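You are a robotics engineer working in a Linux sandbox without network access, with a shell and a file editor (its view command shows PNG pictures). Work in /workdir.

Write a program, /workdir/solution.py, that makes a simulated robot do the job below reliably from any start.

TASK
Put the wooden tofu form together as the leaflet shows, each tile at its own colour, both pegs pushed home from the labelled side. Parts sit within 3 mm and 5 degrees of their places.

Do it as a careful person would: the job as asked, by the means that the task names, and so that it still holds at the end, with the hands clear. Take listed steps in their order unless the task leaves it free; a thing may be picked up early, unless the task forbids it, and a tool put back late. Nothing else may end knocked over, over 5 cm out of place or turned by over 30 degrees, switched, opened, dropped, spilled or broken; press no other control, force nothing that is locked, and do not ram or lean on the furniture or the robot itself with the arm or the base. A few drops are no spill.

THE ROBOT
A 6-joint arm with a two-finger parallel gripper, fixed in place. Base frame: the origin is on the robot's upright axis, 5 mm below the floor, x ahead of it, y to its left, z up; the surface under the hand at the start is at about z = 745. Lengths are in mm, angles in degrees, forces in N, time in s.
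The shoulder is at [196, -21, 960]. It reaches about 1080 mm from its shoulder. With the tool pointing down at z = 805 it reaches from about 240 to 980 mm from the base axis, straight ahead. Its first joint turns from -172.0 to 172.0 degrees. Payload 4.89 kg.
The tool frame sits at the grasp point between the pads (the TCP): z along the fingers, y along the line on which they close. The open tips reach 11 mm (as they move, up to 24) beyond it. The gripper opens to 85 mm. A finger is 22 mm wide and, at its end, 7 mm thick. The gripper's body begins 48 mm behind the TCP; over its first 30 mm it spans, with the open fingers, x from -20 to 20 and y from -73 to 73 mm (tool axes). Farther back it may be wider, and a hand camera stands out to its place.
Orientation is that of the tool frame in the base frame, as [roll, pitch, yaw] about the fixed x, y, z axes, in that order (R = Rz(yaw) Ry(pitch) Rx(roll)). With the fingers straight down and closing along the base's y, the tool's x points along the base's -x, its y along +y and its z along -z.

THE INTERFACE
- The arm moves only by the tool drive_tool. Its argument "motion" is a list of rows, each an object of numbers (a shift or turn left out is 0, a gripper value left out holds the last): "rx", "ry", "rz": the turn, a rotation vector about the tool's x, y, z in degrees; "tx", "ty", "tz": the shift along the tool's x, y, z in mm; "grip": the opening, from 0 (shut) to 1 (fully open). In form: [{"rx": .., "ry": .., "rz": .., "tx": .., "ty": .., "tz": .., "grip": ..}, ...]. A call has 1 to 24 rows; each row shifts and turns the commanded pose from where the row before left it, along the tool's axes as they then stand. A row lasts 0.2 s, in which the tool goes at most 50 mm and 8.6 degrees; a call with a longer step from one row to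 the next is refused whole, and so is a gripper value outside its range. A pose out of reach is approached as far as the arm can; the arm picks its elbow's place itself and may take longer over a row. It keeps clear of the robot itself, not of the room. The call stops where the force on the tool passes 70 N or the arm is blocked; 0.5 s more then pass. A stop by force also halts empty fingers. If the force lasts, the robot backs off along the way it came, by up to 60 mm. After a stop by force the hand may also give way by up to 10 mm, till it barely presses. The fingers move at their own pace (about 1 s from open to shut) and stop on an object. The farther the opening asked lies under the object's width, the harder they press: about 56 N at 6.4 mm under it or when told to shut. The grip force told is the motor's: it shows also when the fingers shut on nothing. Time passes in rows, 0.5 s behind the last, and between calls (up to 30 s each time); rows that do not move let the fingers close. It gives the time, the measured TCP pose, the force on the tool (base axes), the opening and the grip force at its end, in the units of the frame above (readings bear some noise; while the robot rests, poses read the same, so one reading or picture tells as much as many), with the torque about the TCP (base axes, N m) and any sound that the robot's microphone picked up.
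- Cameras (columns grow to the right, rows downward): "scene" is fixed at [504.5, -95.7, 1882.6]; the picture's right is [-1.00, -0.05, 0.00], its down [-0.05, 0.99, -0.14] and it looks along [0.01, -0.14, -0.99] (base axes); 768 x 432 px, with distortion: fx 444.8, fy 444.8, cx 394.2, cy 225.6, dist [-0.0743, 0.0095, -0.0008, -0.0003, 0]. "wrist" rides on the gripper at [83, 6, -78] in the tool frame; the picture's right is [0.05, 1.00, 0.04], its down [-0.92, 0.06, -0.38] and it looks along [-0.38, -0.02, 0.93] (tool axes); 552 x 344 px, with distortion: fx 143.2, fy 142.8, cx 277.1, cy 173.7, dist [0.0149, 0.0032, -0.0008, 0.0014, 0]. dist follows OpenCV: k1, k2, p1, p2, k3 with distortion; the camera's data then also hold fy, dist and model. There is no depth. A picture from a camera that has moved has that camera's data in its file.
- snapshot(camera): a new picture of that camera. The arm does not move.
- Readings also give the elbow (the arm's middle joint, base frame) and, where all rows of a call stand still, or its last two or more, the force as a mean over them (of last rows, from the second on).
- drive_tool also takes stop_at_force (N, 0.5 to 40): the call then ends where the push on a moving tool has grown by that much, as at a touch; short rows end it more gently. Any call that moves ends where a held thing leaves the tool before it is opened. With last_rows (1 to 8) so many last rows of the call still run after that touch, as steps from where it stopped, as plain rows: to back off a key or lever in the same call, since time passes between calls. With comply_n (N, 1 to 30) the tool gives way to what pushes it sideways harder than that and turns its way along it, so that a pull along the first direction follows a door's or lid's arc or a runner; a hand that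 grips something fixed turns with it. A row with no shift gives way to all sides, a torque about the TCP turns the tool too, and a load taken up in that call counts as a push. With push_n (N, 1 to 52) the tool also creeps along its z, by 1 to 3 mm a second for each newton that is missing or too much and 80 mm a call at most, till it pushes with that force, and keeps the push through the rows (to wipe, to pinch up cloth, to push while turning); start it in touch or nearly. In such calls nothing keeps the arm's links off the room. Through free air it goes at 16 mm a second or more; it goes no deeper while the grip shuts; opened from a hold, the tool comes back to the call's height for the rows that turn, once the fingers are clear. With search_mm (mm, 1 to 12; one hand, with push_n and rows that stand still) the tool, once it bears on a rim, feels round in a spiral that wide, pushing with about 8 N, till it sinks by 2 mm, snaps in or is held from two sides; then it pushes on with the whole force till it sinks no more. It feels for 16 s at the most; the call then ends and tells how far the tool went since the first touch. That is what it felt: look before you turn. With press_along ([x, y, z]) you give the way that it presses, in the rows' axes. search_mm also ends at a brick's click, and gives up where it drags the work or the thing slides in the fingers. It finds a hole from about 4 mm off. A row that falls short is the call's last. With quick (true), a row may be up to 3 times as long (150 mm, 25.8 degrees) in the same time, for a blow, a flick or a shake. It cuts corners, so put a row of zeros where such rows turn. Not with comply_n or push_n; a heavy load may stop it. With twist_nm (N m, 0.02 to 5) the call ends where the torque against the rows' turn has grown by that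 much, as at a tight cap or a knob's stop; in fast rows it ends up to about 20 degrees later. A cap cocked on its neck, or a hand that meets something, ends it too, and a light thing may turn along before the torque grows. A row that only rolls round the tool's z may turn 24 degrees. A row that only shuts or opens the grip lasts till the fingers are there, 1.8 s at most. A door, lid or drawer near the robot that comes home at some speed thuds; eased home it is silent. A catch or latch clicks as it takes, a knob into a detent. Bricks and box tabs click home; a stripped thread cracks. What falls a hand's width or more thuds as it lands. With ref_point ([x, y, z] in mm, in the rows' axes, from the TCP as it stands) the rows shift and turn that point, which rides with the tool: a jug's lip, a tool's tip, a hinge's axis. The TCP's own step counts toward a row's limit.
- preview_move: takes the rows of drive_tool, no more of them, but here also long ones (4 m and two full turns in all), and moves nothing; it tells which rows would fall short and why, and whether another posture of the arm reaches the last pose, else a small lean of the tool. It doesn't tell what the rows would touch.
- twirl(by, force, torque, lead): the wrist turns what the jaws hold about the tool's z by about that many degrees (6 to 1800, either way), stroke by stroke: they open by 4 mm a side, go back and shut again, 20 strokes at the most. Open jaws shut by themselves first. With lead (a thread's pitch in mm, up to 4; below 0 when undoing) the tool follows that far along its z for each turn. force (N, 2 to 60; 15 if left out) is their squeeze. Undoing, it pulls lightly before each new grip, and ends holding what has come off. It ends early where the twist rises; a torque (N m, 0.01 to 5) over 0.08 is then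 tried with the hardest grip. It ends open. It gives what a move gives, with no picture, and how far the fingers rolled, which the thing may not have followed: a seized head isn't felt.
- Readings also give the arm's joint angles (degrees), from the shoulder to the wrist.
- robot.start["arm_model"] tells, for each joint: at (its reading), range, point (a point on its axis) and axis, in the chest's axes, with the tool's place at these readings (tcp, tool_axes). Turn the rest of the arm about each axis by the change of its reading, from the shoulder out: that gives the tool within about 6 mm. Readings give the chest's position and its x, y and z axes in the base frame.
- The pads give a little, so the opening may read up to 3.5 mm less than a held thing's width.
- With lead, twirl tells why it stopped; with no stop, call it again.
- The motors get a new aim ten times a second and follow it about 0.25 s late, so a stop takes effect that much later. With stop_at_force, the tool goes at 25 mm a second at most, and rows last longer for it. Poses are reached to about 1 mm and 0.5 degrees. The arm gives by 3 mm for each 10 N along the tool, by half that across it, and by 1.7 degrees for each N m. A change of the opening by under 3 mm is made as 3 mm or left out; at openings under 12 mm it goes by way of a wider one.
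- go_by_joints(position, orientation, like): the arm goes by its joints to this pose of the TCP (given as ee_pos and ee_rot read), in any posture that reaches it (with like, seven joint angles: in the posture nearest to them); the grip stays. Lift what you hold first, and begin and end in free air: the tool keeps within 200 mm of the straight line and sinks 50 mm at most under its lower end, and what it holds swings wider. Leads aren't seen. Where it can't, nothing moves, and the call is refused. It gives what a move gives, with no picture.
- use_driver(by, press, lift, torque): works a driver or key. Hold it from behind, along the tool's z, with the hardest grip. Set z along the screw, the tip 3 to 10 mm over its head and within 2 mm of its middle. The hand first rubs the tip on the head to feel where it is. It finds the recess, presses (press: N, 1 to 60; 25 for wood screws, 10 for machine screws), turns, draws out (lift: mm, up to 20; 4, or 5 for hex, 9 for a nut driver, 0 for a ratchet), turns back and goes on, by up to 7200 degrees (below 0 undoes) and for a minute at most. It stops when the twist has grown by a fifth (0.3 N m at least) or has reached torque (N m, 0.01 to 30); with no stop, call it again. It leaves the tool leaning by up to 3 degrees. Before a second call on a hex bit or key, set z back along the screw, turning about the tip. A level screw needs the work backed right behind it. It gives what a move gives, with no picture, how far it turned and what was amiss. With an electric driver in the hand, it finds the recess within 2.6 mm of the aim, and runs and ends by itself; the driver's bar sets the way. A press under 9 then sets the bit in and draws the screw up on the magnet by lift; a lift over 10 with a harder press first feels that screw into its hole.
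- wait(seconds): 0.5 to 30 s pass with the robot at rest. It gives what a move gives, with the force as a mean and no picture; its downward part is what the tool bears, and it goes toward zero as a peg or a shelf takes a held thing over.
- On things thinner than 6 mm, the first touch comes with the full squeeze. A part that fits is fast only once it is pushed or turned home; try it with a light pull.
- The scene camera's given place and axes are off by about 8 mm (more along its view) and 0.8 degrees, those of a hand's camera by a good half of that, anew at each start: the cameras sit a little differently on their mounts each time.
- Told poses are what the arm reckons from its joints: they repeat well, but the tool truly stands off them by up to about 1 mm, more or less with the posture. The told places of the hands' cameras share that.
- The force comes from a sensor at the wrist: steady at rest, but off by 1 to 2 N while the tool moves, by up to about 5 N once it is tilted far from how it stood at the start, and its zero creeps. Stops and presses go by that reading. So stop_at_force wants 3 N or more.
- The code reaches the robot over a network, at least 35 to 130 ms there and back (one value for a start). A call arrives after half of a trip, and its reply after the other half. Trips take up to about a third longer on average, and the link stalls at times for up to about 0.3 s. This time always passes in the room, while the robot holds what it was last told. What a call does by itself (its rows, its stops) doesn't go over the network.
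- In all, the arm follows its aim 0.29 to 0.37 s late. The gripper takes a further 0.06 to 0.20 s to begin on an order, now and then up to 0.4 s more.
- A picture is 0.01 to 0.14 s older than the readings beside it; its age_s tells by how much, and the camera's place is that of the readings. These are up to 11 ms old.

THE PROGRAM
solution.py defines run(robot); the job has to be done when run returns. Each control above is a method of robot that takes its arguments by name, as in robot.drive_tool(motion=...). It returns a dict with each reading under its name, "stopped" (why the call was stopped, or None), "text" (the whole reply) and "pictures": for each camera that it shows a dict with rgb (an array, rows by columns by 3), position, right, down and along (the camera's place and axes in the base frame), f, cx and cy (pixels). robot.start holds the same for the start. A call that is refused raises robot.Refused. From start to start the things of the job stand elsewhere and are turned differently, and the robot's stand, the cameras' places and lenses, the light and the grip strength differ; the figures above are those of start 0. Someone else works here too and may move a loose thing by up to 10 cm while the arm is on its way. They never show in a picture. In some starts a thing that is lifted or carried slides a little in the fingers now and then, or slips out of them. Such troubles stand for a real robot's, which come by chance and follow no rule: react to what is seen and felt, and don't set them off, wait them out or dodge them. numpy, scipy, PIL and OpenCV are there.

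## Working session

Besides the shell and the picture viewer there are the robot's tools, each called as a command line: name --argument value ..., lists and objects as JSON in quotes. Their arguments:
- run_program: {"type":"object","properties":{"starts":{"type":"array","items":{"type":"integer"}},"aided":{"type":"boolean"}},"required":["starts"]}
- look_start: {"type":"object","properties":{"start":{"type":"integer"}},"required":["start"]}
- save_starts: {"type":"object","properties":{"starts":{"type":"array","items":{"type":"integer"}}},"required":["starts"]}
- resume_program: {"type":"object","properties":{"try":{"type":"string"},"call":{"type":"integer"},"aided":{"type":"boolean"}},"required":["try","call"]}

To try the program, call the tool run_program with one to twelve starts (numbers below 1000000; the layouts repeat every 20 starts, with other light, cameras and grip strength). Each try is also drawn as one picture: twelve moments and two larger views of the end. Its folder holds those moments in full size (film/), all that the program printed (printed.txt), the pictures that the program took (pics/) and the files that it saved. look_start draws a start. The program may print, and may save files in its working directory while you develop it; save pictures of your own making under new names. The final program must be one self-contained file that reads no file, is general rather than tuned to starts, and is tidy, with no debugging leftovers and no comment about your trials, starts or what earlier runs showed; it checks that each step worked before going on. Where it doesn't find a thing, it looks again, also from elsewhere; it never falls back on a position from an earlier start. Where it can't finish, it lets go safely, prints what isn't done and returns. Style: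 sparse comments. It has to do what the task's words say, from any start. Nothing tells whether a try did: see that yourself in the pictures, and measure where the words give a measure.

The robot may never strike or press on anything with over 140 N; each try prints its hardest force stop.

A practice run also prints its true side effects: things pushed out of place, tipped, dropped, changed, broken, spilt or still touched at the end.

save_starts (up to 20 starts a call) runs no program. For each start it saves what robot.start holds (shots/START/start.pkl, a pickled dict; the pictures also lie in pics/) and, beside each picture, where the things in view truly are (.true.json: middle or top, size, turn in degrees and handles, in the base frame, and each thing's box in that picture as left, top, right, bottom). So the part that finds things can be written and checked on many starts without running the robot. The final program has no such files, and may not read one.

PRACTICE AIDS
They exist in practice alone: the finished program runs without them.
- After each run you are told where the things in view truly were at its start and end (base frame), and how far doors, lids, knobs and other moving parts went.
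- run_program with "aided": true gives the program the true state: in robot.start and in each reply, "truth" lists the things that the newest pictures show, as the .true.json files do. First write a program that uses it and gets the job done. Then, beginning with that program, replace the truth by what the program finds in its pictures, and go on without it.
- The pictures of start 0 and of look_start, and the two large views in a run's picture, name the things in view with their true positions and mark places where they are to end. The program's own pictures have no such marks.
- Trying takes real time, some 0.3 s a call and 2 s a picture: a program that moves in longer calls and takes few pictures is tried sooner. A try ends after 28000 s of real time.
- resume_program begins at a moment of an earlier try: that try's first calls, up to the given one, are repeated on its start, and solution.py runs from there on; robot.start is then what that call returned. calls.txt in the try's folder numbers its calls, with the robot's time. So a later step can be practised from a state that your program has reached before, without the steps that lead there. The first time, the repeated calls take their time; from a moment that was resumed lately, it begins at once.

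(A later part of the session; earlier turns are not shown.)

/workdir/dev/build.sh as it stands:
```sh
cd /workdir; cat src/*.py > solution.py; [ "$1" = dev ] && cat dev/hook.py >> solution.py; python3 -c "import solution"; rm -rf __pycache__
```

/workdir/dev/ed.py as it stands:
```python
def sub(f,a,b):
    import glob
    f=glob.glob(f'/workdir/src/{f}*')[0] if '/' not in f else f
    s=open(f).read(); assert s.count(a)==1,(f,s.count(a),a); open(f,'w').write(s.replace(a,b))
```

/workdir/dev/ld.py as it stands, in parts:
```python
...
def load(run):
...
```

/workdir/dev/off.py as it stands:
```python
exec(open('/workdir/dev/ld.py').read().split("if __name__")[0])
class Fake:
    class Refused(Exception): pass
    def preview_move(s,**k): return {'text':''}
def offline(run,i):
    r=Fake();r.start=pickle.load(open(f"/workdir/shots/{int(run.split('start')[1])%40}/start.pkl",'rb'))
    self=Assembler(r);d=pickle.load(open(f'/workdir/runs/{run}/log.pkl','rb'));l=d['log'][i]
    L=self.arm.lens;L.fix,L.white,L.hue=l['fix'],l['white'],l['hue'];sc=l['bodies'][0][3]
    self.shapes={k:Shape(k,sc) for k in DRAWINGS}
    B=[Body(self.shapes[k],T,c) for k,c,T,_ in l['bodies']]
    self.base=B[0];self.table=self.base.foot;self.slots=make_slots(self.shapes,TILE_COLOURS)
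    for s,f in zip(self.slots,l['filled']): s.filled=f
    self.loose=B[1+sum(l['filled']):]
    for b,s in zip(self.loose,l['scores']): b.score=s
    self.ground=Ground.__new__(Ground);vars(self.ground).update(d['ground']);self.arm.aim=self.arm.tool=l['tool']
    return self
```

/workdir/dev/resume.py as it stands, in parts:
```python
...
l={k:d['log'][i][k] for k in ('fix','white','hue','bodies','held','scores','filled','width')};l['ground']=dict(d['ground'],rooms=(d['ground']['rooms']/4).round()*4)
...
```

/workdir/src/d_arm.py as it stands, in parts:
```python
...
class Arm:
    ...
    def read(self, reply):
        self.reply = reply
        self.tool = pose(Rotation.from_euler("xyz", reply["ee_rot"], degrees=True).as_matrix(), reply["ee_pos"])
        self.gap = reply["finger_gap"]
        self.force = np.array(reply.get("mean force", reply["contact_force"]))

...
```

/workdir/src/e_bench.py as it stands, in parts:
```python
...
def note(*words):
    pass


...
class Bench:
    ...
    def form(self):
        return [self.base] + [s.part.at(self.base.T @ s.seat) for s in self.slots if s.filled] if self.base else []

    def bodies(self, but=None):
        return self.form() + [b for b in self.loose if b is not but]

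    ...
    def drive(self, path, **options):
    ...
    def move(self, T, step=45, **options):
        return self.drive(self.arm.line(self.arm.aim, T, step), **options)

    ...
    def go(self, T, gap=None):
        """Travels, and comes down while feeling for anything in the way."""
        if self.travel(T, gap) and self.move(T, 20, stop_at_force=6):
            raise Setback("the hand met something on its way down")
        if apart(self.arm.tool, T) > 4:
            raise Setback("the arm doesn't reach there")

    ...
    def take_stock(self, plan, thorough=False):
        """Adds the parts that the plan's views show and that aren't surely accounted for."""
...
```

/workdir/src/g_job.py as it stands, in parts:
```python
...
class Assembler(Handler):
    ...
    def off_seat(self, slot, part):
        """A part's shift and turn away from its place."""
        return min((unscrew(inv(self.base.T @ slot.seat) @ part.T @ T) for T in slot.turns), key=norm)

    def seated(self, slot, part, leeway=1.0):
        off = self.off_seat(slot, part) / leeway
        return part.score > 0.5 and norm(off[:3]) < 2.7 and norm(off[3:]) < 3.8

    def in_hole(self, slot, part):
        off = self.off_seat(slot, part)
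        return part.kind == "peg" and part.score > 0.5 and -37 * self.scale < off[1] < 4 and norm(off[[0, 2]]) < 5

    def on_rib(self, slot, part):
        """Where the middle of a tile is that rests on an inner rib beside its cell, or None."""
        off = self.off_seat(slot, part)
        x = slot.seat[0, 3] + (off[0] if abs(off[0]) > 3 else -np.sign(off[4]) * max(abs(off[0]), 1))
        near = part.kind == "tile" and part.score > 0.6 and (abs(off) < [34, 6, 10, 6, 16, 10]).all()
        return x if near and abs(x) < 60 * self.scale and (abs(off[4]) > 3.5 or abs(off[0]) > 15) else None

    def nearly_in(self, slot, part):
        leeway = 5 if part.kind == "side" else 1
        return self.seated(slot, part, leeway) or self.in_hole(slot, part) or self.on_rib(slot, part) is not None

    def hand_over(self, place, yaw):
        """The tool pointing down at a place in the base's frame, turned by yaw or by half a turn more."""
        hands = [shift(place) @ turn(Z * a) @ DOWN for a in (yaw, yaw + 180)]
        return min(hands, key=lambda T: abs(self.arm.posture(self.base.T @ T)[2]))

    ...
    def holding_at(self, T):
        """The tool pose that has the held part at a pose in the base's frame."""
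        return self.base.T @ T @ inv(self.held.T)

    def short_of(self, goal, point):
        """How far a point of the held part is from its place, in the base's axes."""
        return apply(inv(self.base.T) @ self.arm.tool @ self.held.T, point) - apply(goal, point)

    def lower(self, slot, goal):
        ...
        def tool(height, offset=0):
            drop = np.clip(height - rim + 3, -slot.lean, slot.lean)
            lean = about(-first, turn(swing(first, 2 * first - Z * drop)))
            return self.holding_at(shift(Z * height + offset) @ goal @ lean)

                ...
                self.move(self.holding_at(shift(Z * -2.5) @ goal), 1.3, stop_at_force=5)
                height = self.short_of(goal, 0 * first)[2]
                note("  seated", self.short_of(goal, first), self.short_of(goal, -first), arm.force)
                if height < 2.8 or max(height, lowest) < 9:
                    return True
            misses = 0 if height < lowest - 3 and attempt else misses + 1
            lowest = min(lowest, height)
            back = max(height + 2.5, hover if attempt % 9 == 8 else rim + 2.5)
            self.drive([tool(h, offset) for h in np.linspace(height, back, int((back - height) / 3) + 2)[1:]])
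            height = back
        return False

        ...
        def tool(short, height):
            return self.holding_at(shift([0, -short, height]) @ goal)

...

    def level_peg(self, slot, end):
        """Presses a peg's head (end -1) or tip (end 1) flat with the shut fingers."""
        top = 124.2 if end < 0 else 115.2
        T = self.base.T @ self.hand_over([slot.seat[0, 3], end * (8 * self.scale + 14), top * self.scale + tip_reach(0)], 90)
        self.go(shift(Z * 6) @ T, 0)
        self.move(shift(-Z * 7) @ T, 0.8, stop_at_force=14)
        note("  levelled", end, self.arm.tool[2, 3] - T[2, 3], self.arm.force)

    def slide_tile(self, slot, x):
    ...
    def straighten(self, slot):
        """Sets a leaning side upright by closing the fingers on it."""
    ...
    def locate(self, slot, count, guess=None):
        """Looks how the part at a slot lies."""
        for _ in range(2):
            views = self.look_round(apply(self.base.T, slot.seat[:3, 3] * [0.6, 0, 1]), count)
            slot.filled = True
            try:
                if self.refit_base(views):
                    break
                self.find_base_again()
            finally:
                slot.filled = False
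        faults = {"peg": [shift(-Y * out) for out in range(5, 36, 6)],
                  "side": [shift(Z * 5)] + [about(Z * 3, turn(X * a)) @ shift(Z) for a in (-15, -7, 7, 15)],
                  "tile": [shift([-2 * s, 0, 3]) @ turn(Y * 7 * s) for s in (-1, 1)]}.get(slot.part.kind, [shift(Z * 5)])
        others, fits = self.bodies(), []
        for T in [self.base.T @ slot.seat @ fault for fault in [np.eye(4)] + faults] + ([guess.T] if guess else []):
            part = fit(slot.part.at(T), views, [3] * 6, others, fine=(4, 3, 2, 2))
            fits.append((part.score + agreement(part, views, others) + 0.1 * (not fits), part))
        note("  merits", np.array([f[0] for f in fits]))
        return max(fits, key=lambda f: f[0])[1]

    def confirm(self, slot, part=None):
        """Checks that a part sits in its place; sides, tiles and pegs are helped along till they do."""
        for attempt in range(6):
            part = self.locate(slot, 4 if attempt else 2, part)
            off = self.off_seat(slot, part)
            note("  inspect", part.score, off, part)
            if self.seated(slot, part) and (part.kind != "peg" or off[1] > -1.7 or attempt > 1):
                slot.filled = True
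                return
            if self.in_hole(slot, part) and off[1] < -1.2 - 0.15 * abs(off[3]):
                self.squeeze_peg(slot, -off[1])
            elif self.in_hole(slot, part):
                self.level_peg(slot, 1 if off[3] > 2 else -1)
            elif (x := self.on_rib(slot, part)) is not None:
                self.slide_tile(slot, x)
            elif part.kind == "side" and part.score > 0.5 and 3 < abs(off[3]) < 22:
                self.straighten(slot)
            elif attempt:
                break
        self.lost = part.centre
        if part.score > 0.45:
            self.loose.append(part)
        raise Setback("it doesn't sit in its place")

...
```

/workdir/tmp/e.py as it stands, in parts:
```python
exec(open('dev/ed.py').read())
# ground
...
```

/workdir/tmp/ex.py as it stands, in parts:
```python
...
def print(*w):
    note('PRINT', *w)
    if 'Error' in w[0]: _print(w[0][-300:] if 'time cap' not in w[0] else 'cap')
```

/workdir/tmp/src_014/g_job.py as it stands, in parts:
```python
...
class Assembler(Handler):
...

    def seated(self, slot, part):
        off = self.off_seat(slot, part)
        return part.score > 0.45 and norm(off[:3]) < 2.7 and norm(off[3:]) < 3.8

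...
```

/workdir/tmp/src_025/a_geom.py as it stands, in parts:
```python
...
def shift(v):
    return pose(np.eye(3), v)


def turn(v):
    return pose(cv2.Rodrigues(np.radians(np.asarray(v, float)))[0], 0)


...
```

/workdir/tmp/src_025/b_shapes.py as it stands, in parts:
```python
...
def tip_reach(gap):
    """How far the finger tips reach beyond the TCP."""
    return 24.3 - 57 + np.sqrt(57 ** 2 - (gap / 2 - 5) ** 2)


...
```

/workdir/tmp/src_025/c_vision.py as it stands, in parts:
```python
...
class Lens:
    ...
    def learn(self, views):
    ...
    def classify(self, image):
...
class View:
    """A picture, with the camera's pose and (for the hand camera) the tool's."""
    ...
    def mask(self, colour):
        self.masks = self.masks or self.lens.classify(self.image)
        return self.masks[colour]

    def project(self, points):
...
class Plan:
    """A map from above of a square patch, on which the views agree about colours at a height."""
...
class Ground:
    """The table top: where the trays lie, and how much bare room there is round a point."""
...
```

```bash
cd /workdir && cp -r src tmp/src_029 && cat > dev/mem.py <<'E'
exec(open('/workdir/dev/off.py').read())
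import resource
rss=lambda:resource.getrusage(resource.RUSAGE_SELF).ru_maxrss//1024
run='025_start111';j=offline(run,26);print('start',rss())
d=pickle.load(open(f'/workdir/runs/{run}/log.pkl','rb'));P=sorted(glob.glob(f'/workdir/runs/{run}/pics/*_wrist.png'),key=lambda p:int(os.path.basename(p).split('_')[0]))[1:]
V=[View(dict(l,rgb=cv2.imread(p)[...,::-1]),j.arm.lens,l['tool'],l['gap']) for l,p in list(zip(d['log'],P))[5:23]];print('views',rss(),V[0].image.shape)
j.arm.lens.learn(V[6:]);print('learn',rss())
t=time.time();j.loose=[];plan=Plan(V,j.base.centre,750);j.take_stock(plan);print('stock',rss(),len(j.loose),len(plan.layers),round(time.time()-t,1),np.array([b.score for b in j.loose]))
Ground(plan,j.table,j.bodies(),j.arm.shoulder);print('ground',rss())
E
python3 dev/mem.py; python3 - <<'E'
exec(open('dev/ed.py').read())
sub('c','''        self.masks = self.masks or self.lens.classify(self.image)
        return self.masks[colour]
''','''        self.masks = self.masks or {k: np.uint8(255 * m + 0.5) for k, m in self.lens.classify(self.image).items()}
        return self.masks[colour] * np.float32(1 / 255)
''')
sub('g','''        return part.score > 0.5 and norm(off[:3]) < 2.7 and norm(off[3:]) < 3.8
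''','''        high_end = off[2] + np.radians(abs(off[4])) * slot.span / 2
        return part.score > 0.5 and norm(off[:3]) < 2.7 and norm(off[3:]) < 3.8 and high_end < 3.5

    def leans(self, slot, part):
        off = self.off_seat(slot, part)
        return part.kind == "side" and part.score > 0.5 and norm(off[:3]) < 14 and 3 < abs(off[3]) < 22 and abs(off[5]) < 8

    def on_posts(self, slot, part):
        off = self.off_seat(slot, part)
        high_end = off[2] + np.radians(abs(off[4])) * slot.span / 2
        return part.kind == "bar" and part.score > 0.5 and norm(off[[0, 1, 5]]) < 5 and high_end < slot.rims[0] - 2
''')
sub('g','''    def seated(self, slot, part, leeway=1.0):
        off = self.off_seat(slot, part) / leeway
''','''    def seated(self, slot, part):
        off = self.off_seat(slot, part)
''')
sub('g','''        leeway = 5 if part.kind == "side" else 1
        return self.seated(slot, part, leeway) or self.in_hole(slot, part) or self.on_rib(slot, part) is not None
''','''        tests = self.seated, self.leans, self.on_posts, self.in_hole
        return any(test(slot, part) for test in tests) or self.on_rib(slot, part) is not None
''')
sub('g','''            self.drive([tool(h, offset) for h in np.linspace(height, back, int((back - height) / 3) + 2)[1:]])
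            height = back
''','''            way_back = [tool(h, offset) for h in np.linspace(height, back, int((back - height) / 3) + 2)[1:]]
            # A bar that is on both posts wedges when it is drawn back, and would lift the form.
            if slot.part.kind == "bar" and height < rim - 20 or self.drive(way_back, stop_at_force=5):
                for _ in range(2):
                    self.move(self.holding_at(goal), 2, stop_at_force=8)
                    note("  binds", self.short_of(goal, first), self.short_of(goal, -first), arm.force)
                return True
            height = back
''')
sub('g','''    def level_peg(self, slot, end):
        """Presses a peg's head (end -1) or tip (end 1) flat with the shut fingers."""
        top = 124.2 if end < 0 else 115.2
        T = self.base.T @ self.hand_over([slot.seat[0, 3], end * (8 * self.scale + 14), top * self.scale + tip_reach(0)], 90)
        self.go(shift(Z * 6) @ T, 0)
        self.move(shift(-Z * 7) @ T, 0.8, stop_at_force=14)
        note("  levelled", end, self.arm.tool[2, 3] - T[2, 3], self.arm.force)
''','''    def press(self, place, above):
        """Presses down with the shut fingers, from a height above a place in the base's frame."""
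        T = self.base.T @ self.hand_over(place + Z * tip_reach(0), 90)
        self.go(shift(Z * above) @ T, 0)
        self.move(shift(-Z * 7) @ T, 0.8, stop_at_force=14)
        note("  pressed", place, self.arm.tool[2, 3] - T[2, 3], self.arm.force)

    def level_peg(self, slot, end):
        """Presses a peg's head (end -1) or tip (end 1) flat."""
        self.press([slot.seat[0, 3], end * (8 * self.scale + 14), (124.2 if end < 0 else 115.2) * self.scale], 6)
''')
sub('g','''                  "tile": [shift([-2 * s, 0, 3])''','''                  "bar": [shift(Z * z) @ turn(Y * a) for z in (6, 14, 22, 30) for a in (-4, 0, 4)],
                  "tile": [shift([-2 * s, 0, 3])''')
sub('g','''"""Checks that a part sits in its place; sides, tiles and pegs are helped along till they do."""''','''"""Checks that a part sits in its place, and helps it along if it nearly does."""''')
sub('g','''            elif part.kind == "side" and part.score > 0.5 and 3 < abs(off[3]) < 22:
                self.straighten(slot)
''','''            elif self.on_posts(slot, part):
                self.press(np.multiply([-66 * np.sign(off[4]), 0, 106], self.scale), off[2] + 12)
            elif self.leans(slot, part):
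                self.straighten(slot)
''')
E
python3 dev/mem.py; cat dev/resume.py
```

```text
start 95
views 149 (344, 552, 3)
learn 183
stock 409 15 30 8.5 [0.98 0.99 0.98 0.97 0.93 0.96 0.94 1.   0.96 0.95 1.   0.98 0.99 0.98 1.  ]
ground 411
start 95
views 150 (344, 552, 3)
learn 183
stock 301 15 30 8.8 [0.98 0.99 0.98 0.97 0.93 0.96 0.94 1.   0.96 0.95 1.   0.98 0.99 0.98 1.  ]
ground 308
# usage: resume.py RUN PICTURE_INDEX : builds dev solution that takes its state from that picture; prints the call number
import sys,pickle,glob,os,zlib
os.system('sh /workdir/dev/build.sh dev')
run=sorted(glob.glob(f'/workdir/runs/{sys.argv[1]}*'))[0];d=pickle.load(open(run+'/log.pkl','rb'));i=int(sys.argv[2])
pics=sorted(glob.glob(run+'/pics/*_wrist.png'),key=lambda p:int(os.path.basename(p).split('_')[0]))[-len(d['log']):]
l={k:d['log'][i][k] for k in ('fix','white','hue','bodies','held','scores','filled','width')};l['ground']=dict(d['ground'],rooms=(d['ground']['rooms']/4).round()*4)
s=open('/workdir/solution.py').read().replace('RESUME = None','RESUME = '+repr((zlib.compress(pickle.dumps(l)),)))
open('/workdir/solution.py','w').write(s+''.join(open(f).read() for f in sys.argv[3:]))
print(os.path.basename(run),[c for c in open(run+'/calls.txt') if 'snapshot' in c][i-len(d['log'])])
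```

```bash
cd /workdir && ls . src dev tmp | head -150 && wc -l src/*.py
```

```text
.:
dev
pics
runs
shots
solution.py
src
start0
tmp

dev:
build.sh
clean.py
col.py
crop.py
ed.py
endcheck.py
endpics.py
falls.py
final.py
geo.py
geo2.py
held.py
hook.py
lay.py
ld.py
mem.py
mont.py
mot0.py
off.py
pegs.py
resume.py
seq.py
slides.py
story.sh
stress.py
t1.py
t10.py
t2.py
t3.py
t4.py
t5.py
t6.py
t7.py
t8.py
t9.py
tr.py
v0.py
wood.py

src:
a_geom.py
b_shapes.py
c_vision.py
d_arm.py
e_bench.py
f_grasp.py
g_job.py

tmp:
1.txt
a.png
a.py
a.txt
an.py
b.png
b.py
b.txt
c.py
e.py
ex.py
ex2.py
exp.py
leaf.png
m.png
m2.png
o.png
o1.png
sc0.png
sc1.png
sc2.png
sc3.png
solution_026.py
solution_029.py
src_012
src_014
src_016
src_024
src_025
src_029
t.py
tiles.pkl
wood.pkl
x.py
x1.txt
x2.txt
  107 src/a_geom.py
  182 src/b_shapes.py
  531 src/c_vision.py
  173 src/d_arm.py
  266 src/e_bench.py
  270 src/f_grasp.py
  438 src/g_job.py
 1967 total
```

```bash
cd /workdir && cat src/g_job.py
```

```text
# ---------------------------------------------------------------- assembly


class BaseMoved(Setback):
    pass


class Slot:
    """A part's place in the base's frame.

    On its way down the part may catch on rims, at these heights over its place. A part with two ends,
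    span apart, goes in with one of them lower by lean, so that they find their way one at a time.
    """

    def __init__(self, name, shape, place, rims=(), span=0, lean=0, yaw=0, colour=None):
        self.name, self.span, self.lean = name, span * shape.scale, lean
        self.seat = self.aim = shift(np.multiply(place, shape.scale)) @ turn(Z * yaw)
        self.part = Body(shape, self.seat, colour)
        self.rims = np.multiply(rims, shape.scale)
        self.turns = [turn(Z * a) for a in range(0, 360, PERIOD[shape.kind])]
        self.filled, self.tries = False, 0


def make_slots(shapes, colours):
    """The places in the leaflet's order."""
    scale = shapes["base"].scale
    slots = [Slot("mould side", shapes["side"], (0, y, 20), [6], 210, 7) for y in (30, -30)]
    for i in (0, 2, 1):
        slot = Slot(colours[i] + " tile", shapes["tile"], (CELLS[i], 0, 20), [44], colour=colours[i])
        # Tiles are let go at the ribs' height. The hand is too wide to go down beside a post,
        # so the outer ones are laid on the inner rib and then slid off it.
        slot.aim = shift([np.sign(CELLS[i]) * (117 * scale - 71), 0, 26 * scale])
        slots.append(slot)
    slots += [Slot("cross board", shapes["cross"], (RIBS[i], 0, 26), [44, 22], 60, 5, yaw=90) for i in (1, 2, 0, 3)]
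    slots += [Slot("press block", shapes["block"], (x, 0, 32), [38]) for x in CELLS]
    slots += [Slot("press bar", shapes["bar"], (0, 0, 90), [40], 256, 8)]
    return slots + [Slot("locking peg", shapes["peg"], (x, 2, 106.6)) for x in POSTS]


def spiral(n):
    return turn(Z * 137.5 * n)[:3, 0] * 0.36 * np.sqrt(n)


class Assembler(Handler):
    """Fills the slots in their order, and takes up again whatever goes wrong."""

    def __init__(self, robot):
        super().__init__(robot)
        self.shaken = False

    def off_seat(self, slot, part):
        """A part's shift and turn away from its place."""
        return min((unscrew(inv(self.base.T @ slot.seat) @ part.T @ T) for T in slot.turns), key=norm)

    def seated(self, slot, part):
        off = self.off_seat(slot, part)
        high_end = off[2] + np.radians(abs(off[4])) * slot.span / 2
        return part.score > 0.5 and norm(off[:3]) < 2.7 and norm(off[3:]) < 3.8 and high_end < 3.5

    def leans(self, slot, part):
        off = self.off_seat(slot, part)
        return part.kind == "side" and part.score > 0.5 and norm(off[:3]) < 14 and 3 < abs(off[3]) < 22 and abs(off[5]) < 8

    def on_posts(self, slot, part):
        off = self.off_seat(slot, part)
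        high_end = off[2] + np.radians(abs(off[4])) * slot.span / 2
        return part.kind == "bar" and part.score > 0.5 and norm(off[[0, 1, 5]]) < 5 and high_end < slot.rims[0] - 2

    def in_hole(self, slot, part):
        off = self.off_seat(slot, part)
        return part.kind == "peg" and part.score > 0.5 and -37 * self.scale < off[1] < 4 and norm(off[[0, 2]]) < 5

    def on_rib(self, slot, part):
        """Where the middle of a tile is that rests on an inner rib beside its cell, or None."""
        off = self.off_seat(slot, part)
        x = slot.seat[0, 3] + (off[0] if abs(off[0]) > 3 else -np.sign(off[4]) * max(abs(off[0]), 1))
        near = part.kind == "tile" and part.score > 0.6 and (abs(off) < [34, 6, 10, 6, 16, 10]).all()
        return x if near and abs(x) < 60 * self.scale and (abs(off[4]) > 3.5 or abs(off[0]) > 15) else None

    def nearly_in(self, slot, part):
        tests = self.seated, self.leans, self.on_posts, self.in_hole
        return any(test(slot, part) for test in tests) or self.on_rib(slot, part) is not None

    def hand_over(self, place, yaw):
        """The tool pointing down at a place in the base's frame, turned by yaw or by half a turn more."""
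        hands = [shift(place) @ turn(Z * a) @ DOWN for a in (yaw, yaw + 180)]
        return min(hands, key=lambda T: abs(self.arm.posture(self.base.T @ T)[2]))

    def ways_in(self, slot, part):
        ways = grasps(part) if alike(part, slot.part) else ()
        return [(grasp.cost, grasp, self.base.T @ slot.aim @ T) for grasp in ways for T in slot.turns]

    def ease(self, slot, part):
        """Parts that lie on the form are taken first, then those that are best seen and reached."""
        choice = self.choose(part, self.ways_in(slot, part))
        return 100 * self.on_form(part) + 5 * part.score - (choice.cost if choice else 30)

    def sight(self):
        """Measures the held part and the base in one picture."""
        view = self.arm.picture()
        self.refit_held(view)
        if not self.refit_base([view]):
            raise BaseMoved("the base is no longer where it was")

    def holding_at(self, T):
        """The tool pose that has the held part at a pose in the base's frame."""
        return self.base.T @ T @ inv(self.held.T)

    def short_of(self, goal, point):
        """How far a point of the held part is from its place, in the base's axes."""
        return apply(inv(self.base.T) @ self.arm.tool @ self.held.T, point) - apply(goal, point)

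    def lower(self, slot, goal):
        """Lowers the held part into its place, feeling round for the opening wherever it catches."""
        arm, rim = self.arm, slot.rims[-1]
        first = X * slot.span / 2 * np.sign(self.held.T[0, 0])

        def tool(height, offset=0):
            drop = np.clip(height - rim + 3, -slot.lean, slot.lean)
            lean = about(-first, turn(swing(first, 2 * first - Z * drop)))
            return self.holding_at(shift(Z * height + offset) @ goal @ lean)

        height = lowest = hover = slot.rims[0] + slot.lean + 5
        self.travel(tool(hover))
        self.sight()
        self.go(tool(hover + 3))
        misses = 0
        for attempt in range(27):
            if attempt % 3 == 0:
                self.sight()
            offset = spiral(misses)
            self.move(tool(height, offset), 4, stop_at_force=8)
            arm.align(tool(height, offset), apply(self.held.T, first if height > rim + slot.lean else -first))
            note("  aligned", self.short_of(goal, first), self.short_of(goal, -first), offset[:2])
            self.drive([tool(h, offset) for h in np.arange(height, rim - 6, -1.3)], stop_at_force=3.5)
            height = self.short_of(goal, -first)[2]
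            note("  feel", attempt, self.short_of(goal, first), self.short_of(goal, -first), arm.force)
            if height < rim - 2.7:
                near = self.holding_at(shift(Z * min(4, height)) @ goal)
                if not self.move(near, 3, stop_at_force=8) and slot.part.kind == "tile":
                    arm.align(near, self.held.T[:3, 3])
                self.move(self.holding_at(shift(Z * -2.5) @ goal), 1.3, stop_at_force=5)
                height = self.short_of(goal, 0 * first)[2]
                note("  seated", self.short_of(goal, first), self.short_of(goal, -first), arm.force)
                if height < 2.8 or max(height, lowest) < 9:
                    return True
            misses = 0 if height < lowest - 3 and attempt else misses + 1
            lowest = min(lowest, height)
            back = max(height + 2.5, hover if attempt % 9 == 8 else rim + 2.5)
            way_back = [tool(h, offset) for h in np.linspace(height, back, int((back - height) / 3) + 2)[1:]]
            # A bar that is on both posts wedges when it is drawn back, and would lift the form.
            if slot.part.kind == "bar" and height < rim - 20 or self.drive(way_back, stop_at_force=5):
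                for _ in range(2):
                    self.move(self.holding_at(goal), 2, stop_at_force=8)
                    note("  binds", self.short_of(goal, first), self.short_of(goal, -first), arm.force)
                return True
            height = back
        return False

    def push_peg(self, slot, goal):
        """Takes the height of the peg's tip by touching the post's top, and pushes it in till the base gives way."""
        arm, scale = self.arm, self.scale
        tip, entry, top = Y * 26 * scale, 38 * scale, 130 * scale - goal[2, 3]

        def tool(short, height):
            return self.holding_at(shift([0, -short, height]) @ goal)

        def push(short, height, force):
            self.move(tool(short, height), 1.5, stop_at_force=force)
            note("  pushed", self.short_of(goal, tip), arm.force @ self.base.T[:3, :3], bool(arm.reply["stopped"]))
            self.sight()
            note("  peg at", self.short_of(goal, tip))
            return -self.short_of(goal, tip)[1]

        for _ in range(2):
            self.travel(tool(entry + 15, top))
            self.sight()
            self.go(tool(entry - 12, top + 13))
            if not self.move(tool(entry - 12, top - 7), 0.8, stop_at_force=3):
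                continue
            note("  touch", self.short_of(goal, tip)[2] - top, arm.force @ self.base.T[:3, :3])
            self.held.T = shift(arm.tool[2, :3] * (top - self.short_of(goal, tip)[2])) @ self.held.T
            self.drive([tool(entry - 12, top + 4), tool(entry + 4, top + 4)])
            for lift in (0.2, 0.7, -0.3, 1.2, -0.8):
                self.move(tool(entry + 4, lift), 4, stop_at_force=6)
                self.sight()
                arm.align(tool(entry + 3, lift), apply(self.held.T, tip), self.base.T[:3, 1])
                note("  aligned", self.short_of(goal, tip))
                before, short = np.inf, push(entry - 10, lift, 4)
                if short < entry - 3:
                    while 1 < short < before - 5:
                        before, short = short, push(max(short - 9, -0.5), 0.2, 9)
                    if short < entry - 4.5:
                        return True
            self.move(tool(entry + 8, 0), 4)
        return False

    def squeeze_peg(self, slot, out):
        """Presses a peg home with one finger behind the post, so that the loose base isn't pushed away."""
        arm, scale = self.arm, self.scale
        post = [slot.seat[0, 3], 8 * scale, 0]
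        hand = about(post, turn(X * 2)) @ self.hand_over(post, 0)

        def astride(span, gap, tips):
            return self.base.T @ shift([0, -span / 2, tips]) @ hand @ shift(-Z * tip_reach(gap))

        span = 34 * scale + out
        # First low, till the peg's tip meets the finger behind the hole; then with that finger above the hole.
        for end, tips in ((56 * scale, 110 * scale), (34 * scale, 116.3 * scale + 1.4)):
            if end > 50 * scale and span < end + 2:
                continue
            self.go(astride(span, span + 9, tips), span + 9)
            stalls = 0
            while stalls < 2:
                before = arm.gap
                gap = max(before - 4.5 - 3 * stalls, end - 6)
                span = max(min(span, before - 3.5), end)
                self.drive([astride(span, max(span, before - 3.5), tips)] * 3, gap=gap)
                stalls = stalls + 1 if arm.gap > before - 1 else 0
                note("  squeeze", gap, arm.gap, end, arm.reply["finger_force"], arm.force @ self.base.T[:3, :3])
            span = arm.gap
            arm.grip(span + 9)
        if span < 40 * scale:
            self.level_peg(slot, -1)

    def press(self, place, above):
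        """Presses down with the shut fingers, from a height above a place in the base's frame."""
        T = self.base.T @ self.hand_over(place + Z * tip_reach(0), 90)
        self.go(shift(Z * above) @ T, 0)
        self.move(shift(-Z * 7) @ T, 0.8, stop_at_force=14)
        note("  pressed", place, self.arm.tool[2, 3] - T[2, 3], self.arm.force)

    def level_peg(self, slot, end):
        """Presses a peg's head (end -1) or tip (end 1) flat."""
        self.press([slot.seat[0, 3], end * (8 * self.scale + 14), (124.2 if end < 0 else 115.2) * self.scale], 6)

    def slide_tile(self, slot, x):
        """Pushes a tile that lies on a rib, with its middle at x, into its cell with the shut fingers."""
        way = np.sign(slot.seat[0, 3] - x)
        hand = self.hand_over([-way * (24.25 * self.scale + 7.5), 0, 33.5 * self.scale + tip_reach(0)], 90)

        def behind(x, lead):
            return self.base.T @ shift(X * (x - way * lead)) @ hand

        self.go(behind(x, 5), 0)
        self.move(behind(slot.seat[0, 3], -2), 1.5, stop_at_force=4)
        note("  slid", unscrew(inv(behind(slot.seat[0, 3], 0)) @ self.arm.tool)[:3])
        self.move(shift(self.base.T[:3, 0] * -3 * way) @ self.arm.aim)

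    def straighten(self, slot):
        """Sets a leaning side upright by closing the fingers on it."""
        hands = [(g.cost, self.base.T @ slot.seat @ g.T) for g in grasps(slot.part)]
        _, T = min(hands, key=lambda h: h[0] + self.tightness(h[1], 45, self.bodies()) + 99 * (not self.arm.reaches(h[1])))
        self.go(shift(Z * 28) @ T, 45)
        if not self.move(T, 3, stop_at_force=4):
            self.arm.grip(0)
            note("  straightened", self.arm.gap)
            self.arm.grip(16)

    def locate(self, slot, count, guess=None):
        """Looks how the part at a slot lies."""
        for _ in range(2):
            views = self.look_round(apply(self.base.T, slot.seat[:3, 3] * [0.6, 0, 1]), count)
            slot.filled = True
            try:
                if self.refit_base(views):
                    break
                self.find_base_again()
            finally:
                slot.filled = False
        faults = {"peg": [shift(-Y * out) for out in range(5, 36, 6)],
                  "side": [shift(Z * 5)] + [about(Z * 3, turn(X * a)) @ shift(Z) for a in (-15, -7, 7, 15)],
                  "bar": [shift(Z * z) @ turn(Y * a) for z in (6, 14, 22, 30) for a in (-4, 0, 4)],
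                  "tile": [shift([-2 * s, 0, 3]) @ turn(Y * 7 * s) for s in (-1, 1)]}.get(slot.part.kind, [shift(Z * 5)])
        others, fits = self.bodies(), []
        for T in [self.base.T @ slot.seat @ fault for fault in [np.eye(4)] + faults] + ([guess.T] if guess else []):
            part = fit(slot.part.at(T), views, [3] * 6, others, fine=(4, 3, 2, 2))
            fits.append((part.score + agreement(part, views, others) + 0.1 * (not fits), part))
        note("  merits", np.array([f[0] for f in fits]))
        return max(fits, key=lambda f: f[0])[1]

    def confirm(self, slot, part=None):
        """Checks that a part sits in its place, and helps it along if it nearly does."""
        for attempt in range(6):
            part = self.locate(slot, 4 if attempt else 2, part)
            off = self.off_seat(slot, part)
            note("  inspect", part.score, off, part)
            if self.seated(slot, part) and (part.kind != "peg" or off[1] > -1.7 or attempt > 1):
                slot.filled = True
                return
            if self.in_hole(slot, part) and off[1] < -1.2 - 0.15 * abs(off[3]):
                self.squeeze_peg(slot, -off[1])
            elif self.in_hole(slot, part):
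                self.level_peg(slot, 1 if off[3] > 2 else -1)
            elif (x := self.on_rib(slot, part)) is not None:
                self.slide_tile(slot, x)
            elif self.on_posts(slot, part):
                self.press(np.multiply([-66 * np.sign(off[4]), 0, 106], self.scale), off[2] + 12)
            elif self.leans(slot, part):
                self.straighten(slot)
            elif attempt:
                break
        self.lost = part.centre
        if part.score > 0.45:
            self.loose.append(part)
        raise Setback("it doesn't sit in its place")

    def insert(self, slot, goal):
        put = self.push_peg if slot.part.kind == "peg" else self.lower
        for tries_left in (2, 1, 0):
            try:
                went_in = put(slot, goal)
                break
            except Setback as why:
                note("  insert:", why)
                if not (self.held and tries_left):
                    raise
                if isinstance(why, BaseMoved):
                    self.find_base_again()
        if not went_in:
            raise Setback("it doesn't go in")
        out = -self.short_of(goal, 0 * Y)[1]
        self.let_go()
        if slot.part.kind == "peg":
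            self.squeeze_peg(slot, max(out, 0))
        elif slot.part.kind == "tile" and slot.seat[0, 3]:
            self.slide_tile(slot, slot.aim[0, 3])

    def make_room(self, part):
        """Sets aside what may hem a part in: the last thing put on the form, or the nearest loose one."""
        placed = [s for s in self.slots if s.filled and s.part.kind != "tile"]
        points = apply(part.T, part.shape.skin)
        near = [b for b in self.loose if b is not part and b.distance(points) < 30]
        if near:
            other = min(near, key=lambda b: b.distance(points))
        elif self.base.distance(points) < 30 and placed and placed[-1].part.kind != "peg":
            other = self.locate(placed[-1], 2)
            self.loose.append(other)
        else:
            return
        note("  set aside", other.kind)
        self.bad_spots = []
        choice = self.choose(other, self.ways_to_turn(other, self.free_spot(other)))
        if choice:
            self.pick(other, self.look_round(other.centre), choice)
            self.put_down(choice.goal)

    def work_on(self, slot):
        """Puts a part into the slot or, if none lies ready for that, brings one nearer to being so."""
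        note(slot.name)
        self.unfold()
        if self.held:
            self.put_down()
        wanted = next((b for b in self.loose if self.on_form(b) and b.score > 0.74), slot.part)
        part, views = self.find_part(wanted, lambda b: self.ease(slot, b))
        if not (alike(part, slot.part) or self.on_form(part)):
            return
        direct = self.choose(part, self.ways_in(slot, part))
        cost = direct.cost if direct else 35
        if alike(part, slot.part) and self.nearly_in(slot, part) and (part.kind != "tile" or cost > 13):
            self.loose.remove(part)
            return self.confirm(slot, part)
        # Till a cross board holds them, a light knock tips the sides.
        unsteady = self.shaken and not any(s.filled for s in self.slots if s.part.kind == "cross")
        if unsteady and not self.on_form(part):
            for side in [s for s in self.slots[:2] if s.filled]:
                self.confirm(side)
            self.shaken = False
            return
        if unsteady or cost > 9:
            spot = self.free_spot(part)
            detour = self.choose(part, self.ways_to_turn(part, spot))
            if not detour or norm(part.centre - spot) < 90 and (detour.cost > 12 or not turns_needed(part)):
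                self.bad_spots.append(spot)
            if detour and detour.cost < cost + (5 if unsteady else -5):
                note("  detour", detour.cost, detour.gap, unscrew(detour.grasp.T), [angle((T @ detour.grasp.T)[:3, 2], -Z).round() for T in (part.T, detour.goal)], detour.goal[2, :3], detour.goal[:3, 3])
                self.pick(part, views, detour)
                return self.put_down(detour.goal)
        if not direct:
            if len(self.bad_spots) > 1:
                self.make_room(part)
            raise Setback("there is no room to take it")
        note("  plan", direct.cost, direct.gap, direct.grasp.T[:3, 3], angle(direct.grasp.T[:3, 2], -Z))
        goal = inv(self.base.T) @ direct.goal
        self.pick(part, views, direct)
        if part.kind == "tile" and not self.pattern_up():
            return self.put_down()
        self.insert(slot, goal)
        self.confirm(slot)

    def survey(self):
        views = self.find_base()
        shown = label_colours(self.base, views)
        order = max(itertools.permutations(range(3)), key=lambda p: shown[range(3), p].sum())
        self.slots = make_slots(self.shapes, [TILE_COLOURS[i] for i in order])
        plan = Plan(views, self.base.centre, 750)
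        self.take_stock(plan)
        self.ground = Ground(plan, self.table, self.bodies(), self.arm.shoulder)
        self.sector = self.free_sector()
        note("stock", *[f"{b.kind[:2]}{b.score * 100:.0f}" for b in self.loose])

    def assemble(self):
        self.survey()
        while slot := next((s for s in self.slots if not s.filled), None):
            slot.tries += 1
            if slot.tries > 20:
                return
            try:
                self.work_on(slot)
                if slot is self.slots[-1] and slot.filled:  # pushing the second peg may have shifted the first
                    self.confirm(self.slots[-2])
            except (Setback, ValueError, self.arm.robot.Refused) as why:
                print(f"{slot.name}: {why}")
                slot.tries += 9 * isinstance(why, Missing)
                self.shaken = True
            if slot.filled:
                self.bad_spots = []

    def withdraw(self):
        """Puts down whatever is still held, and takes the hand clear."""
        if self.held:
            try:
                self.put_down()
            except Setback:
                self.move(shift(Z * (self.table - self.arm.aim[2, 3])) @ self.arm.aim, 4, stop_at_force=4)
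                self.let_go()
        self.move(self.raised(self.arm.aim), 25)


def run(robot):
    job = Assembler(robot)
    for step in (job.assemble, job.withdraw):
        try:
            step()
        except Exception as why:
            print(f"Stopped: {why}")
    left = [slot.name for slot in job.slots if not slot.filled] if job.slots else ["all parts"]
    print("Not in place: " + ", ".join(left) if left else "The tofu form is put together.")
```

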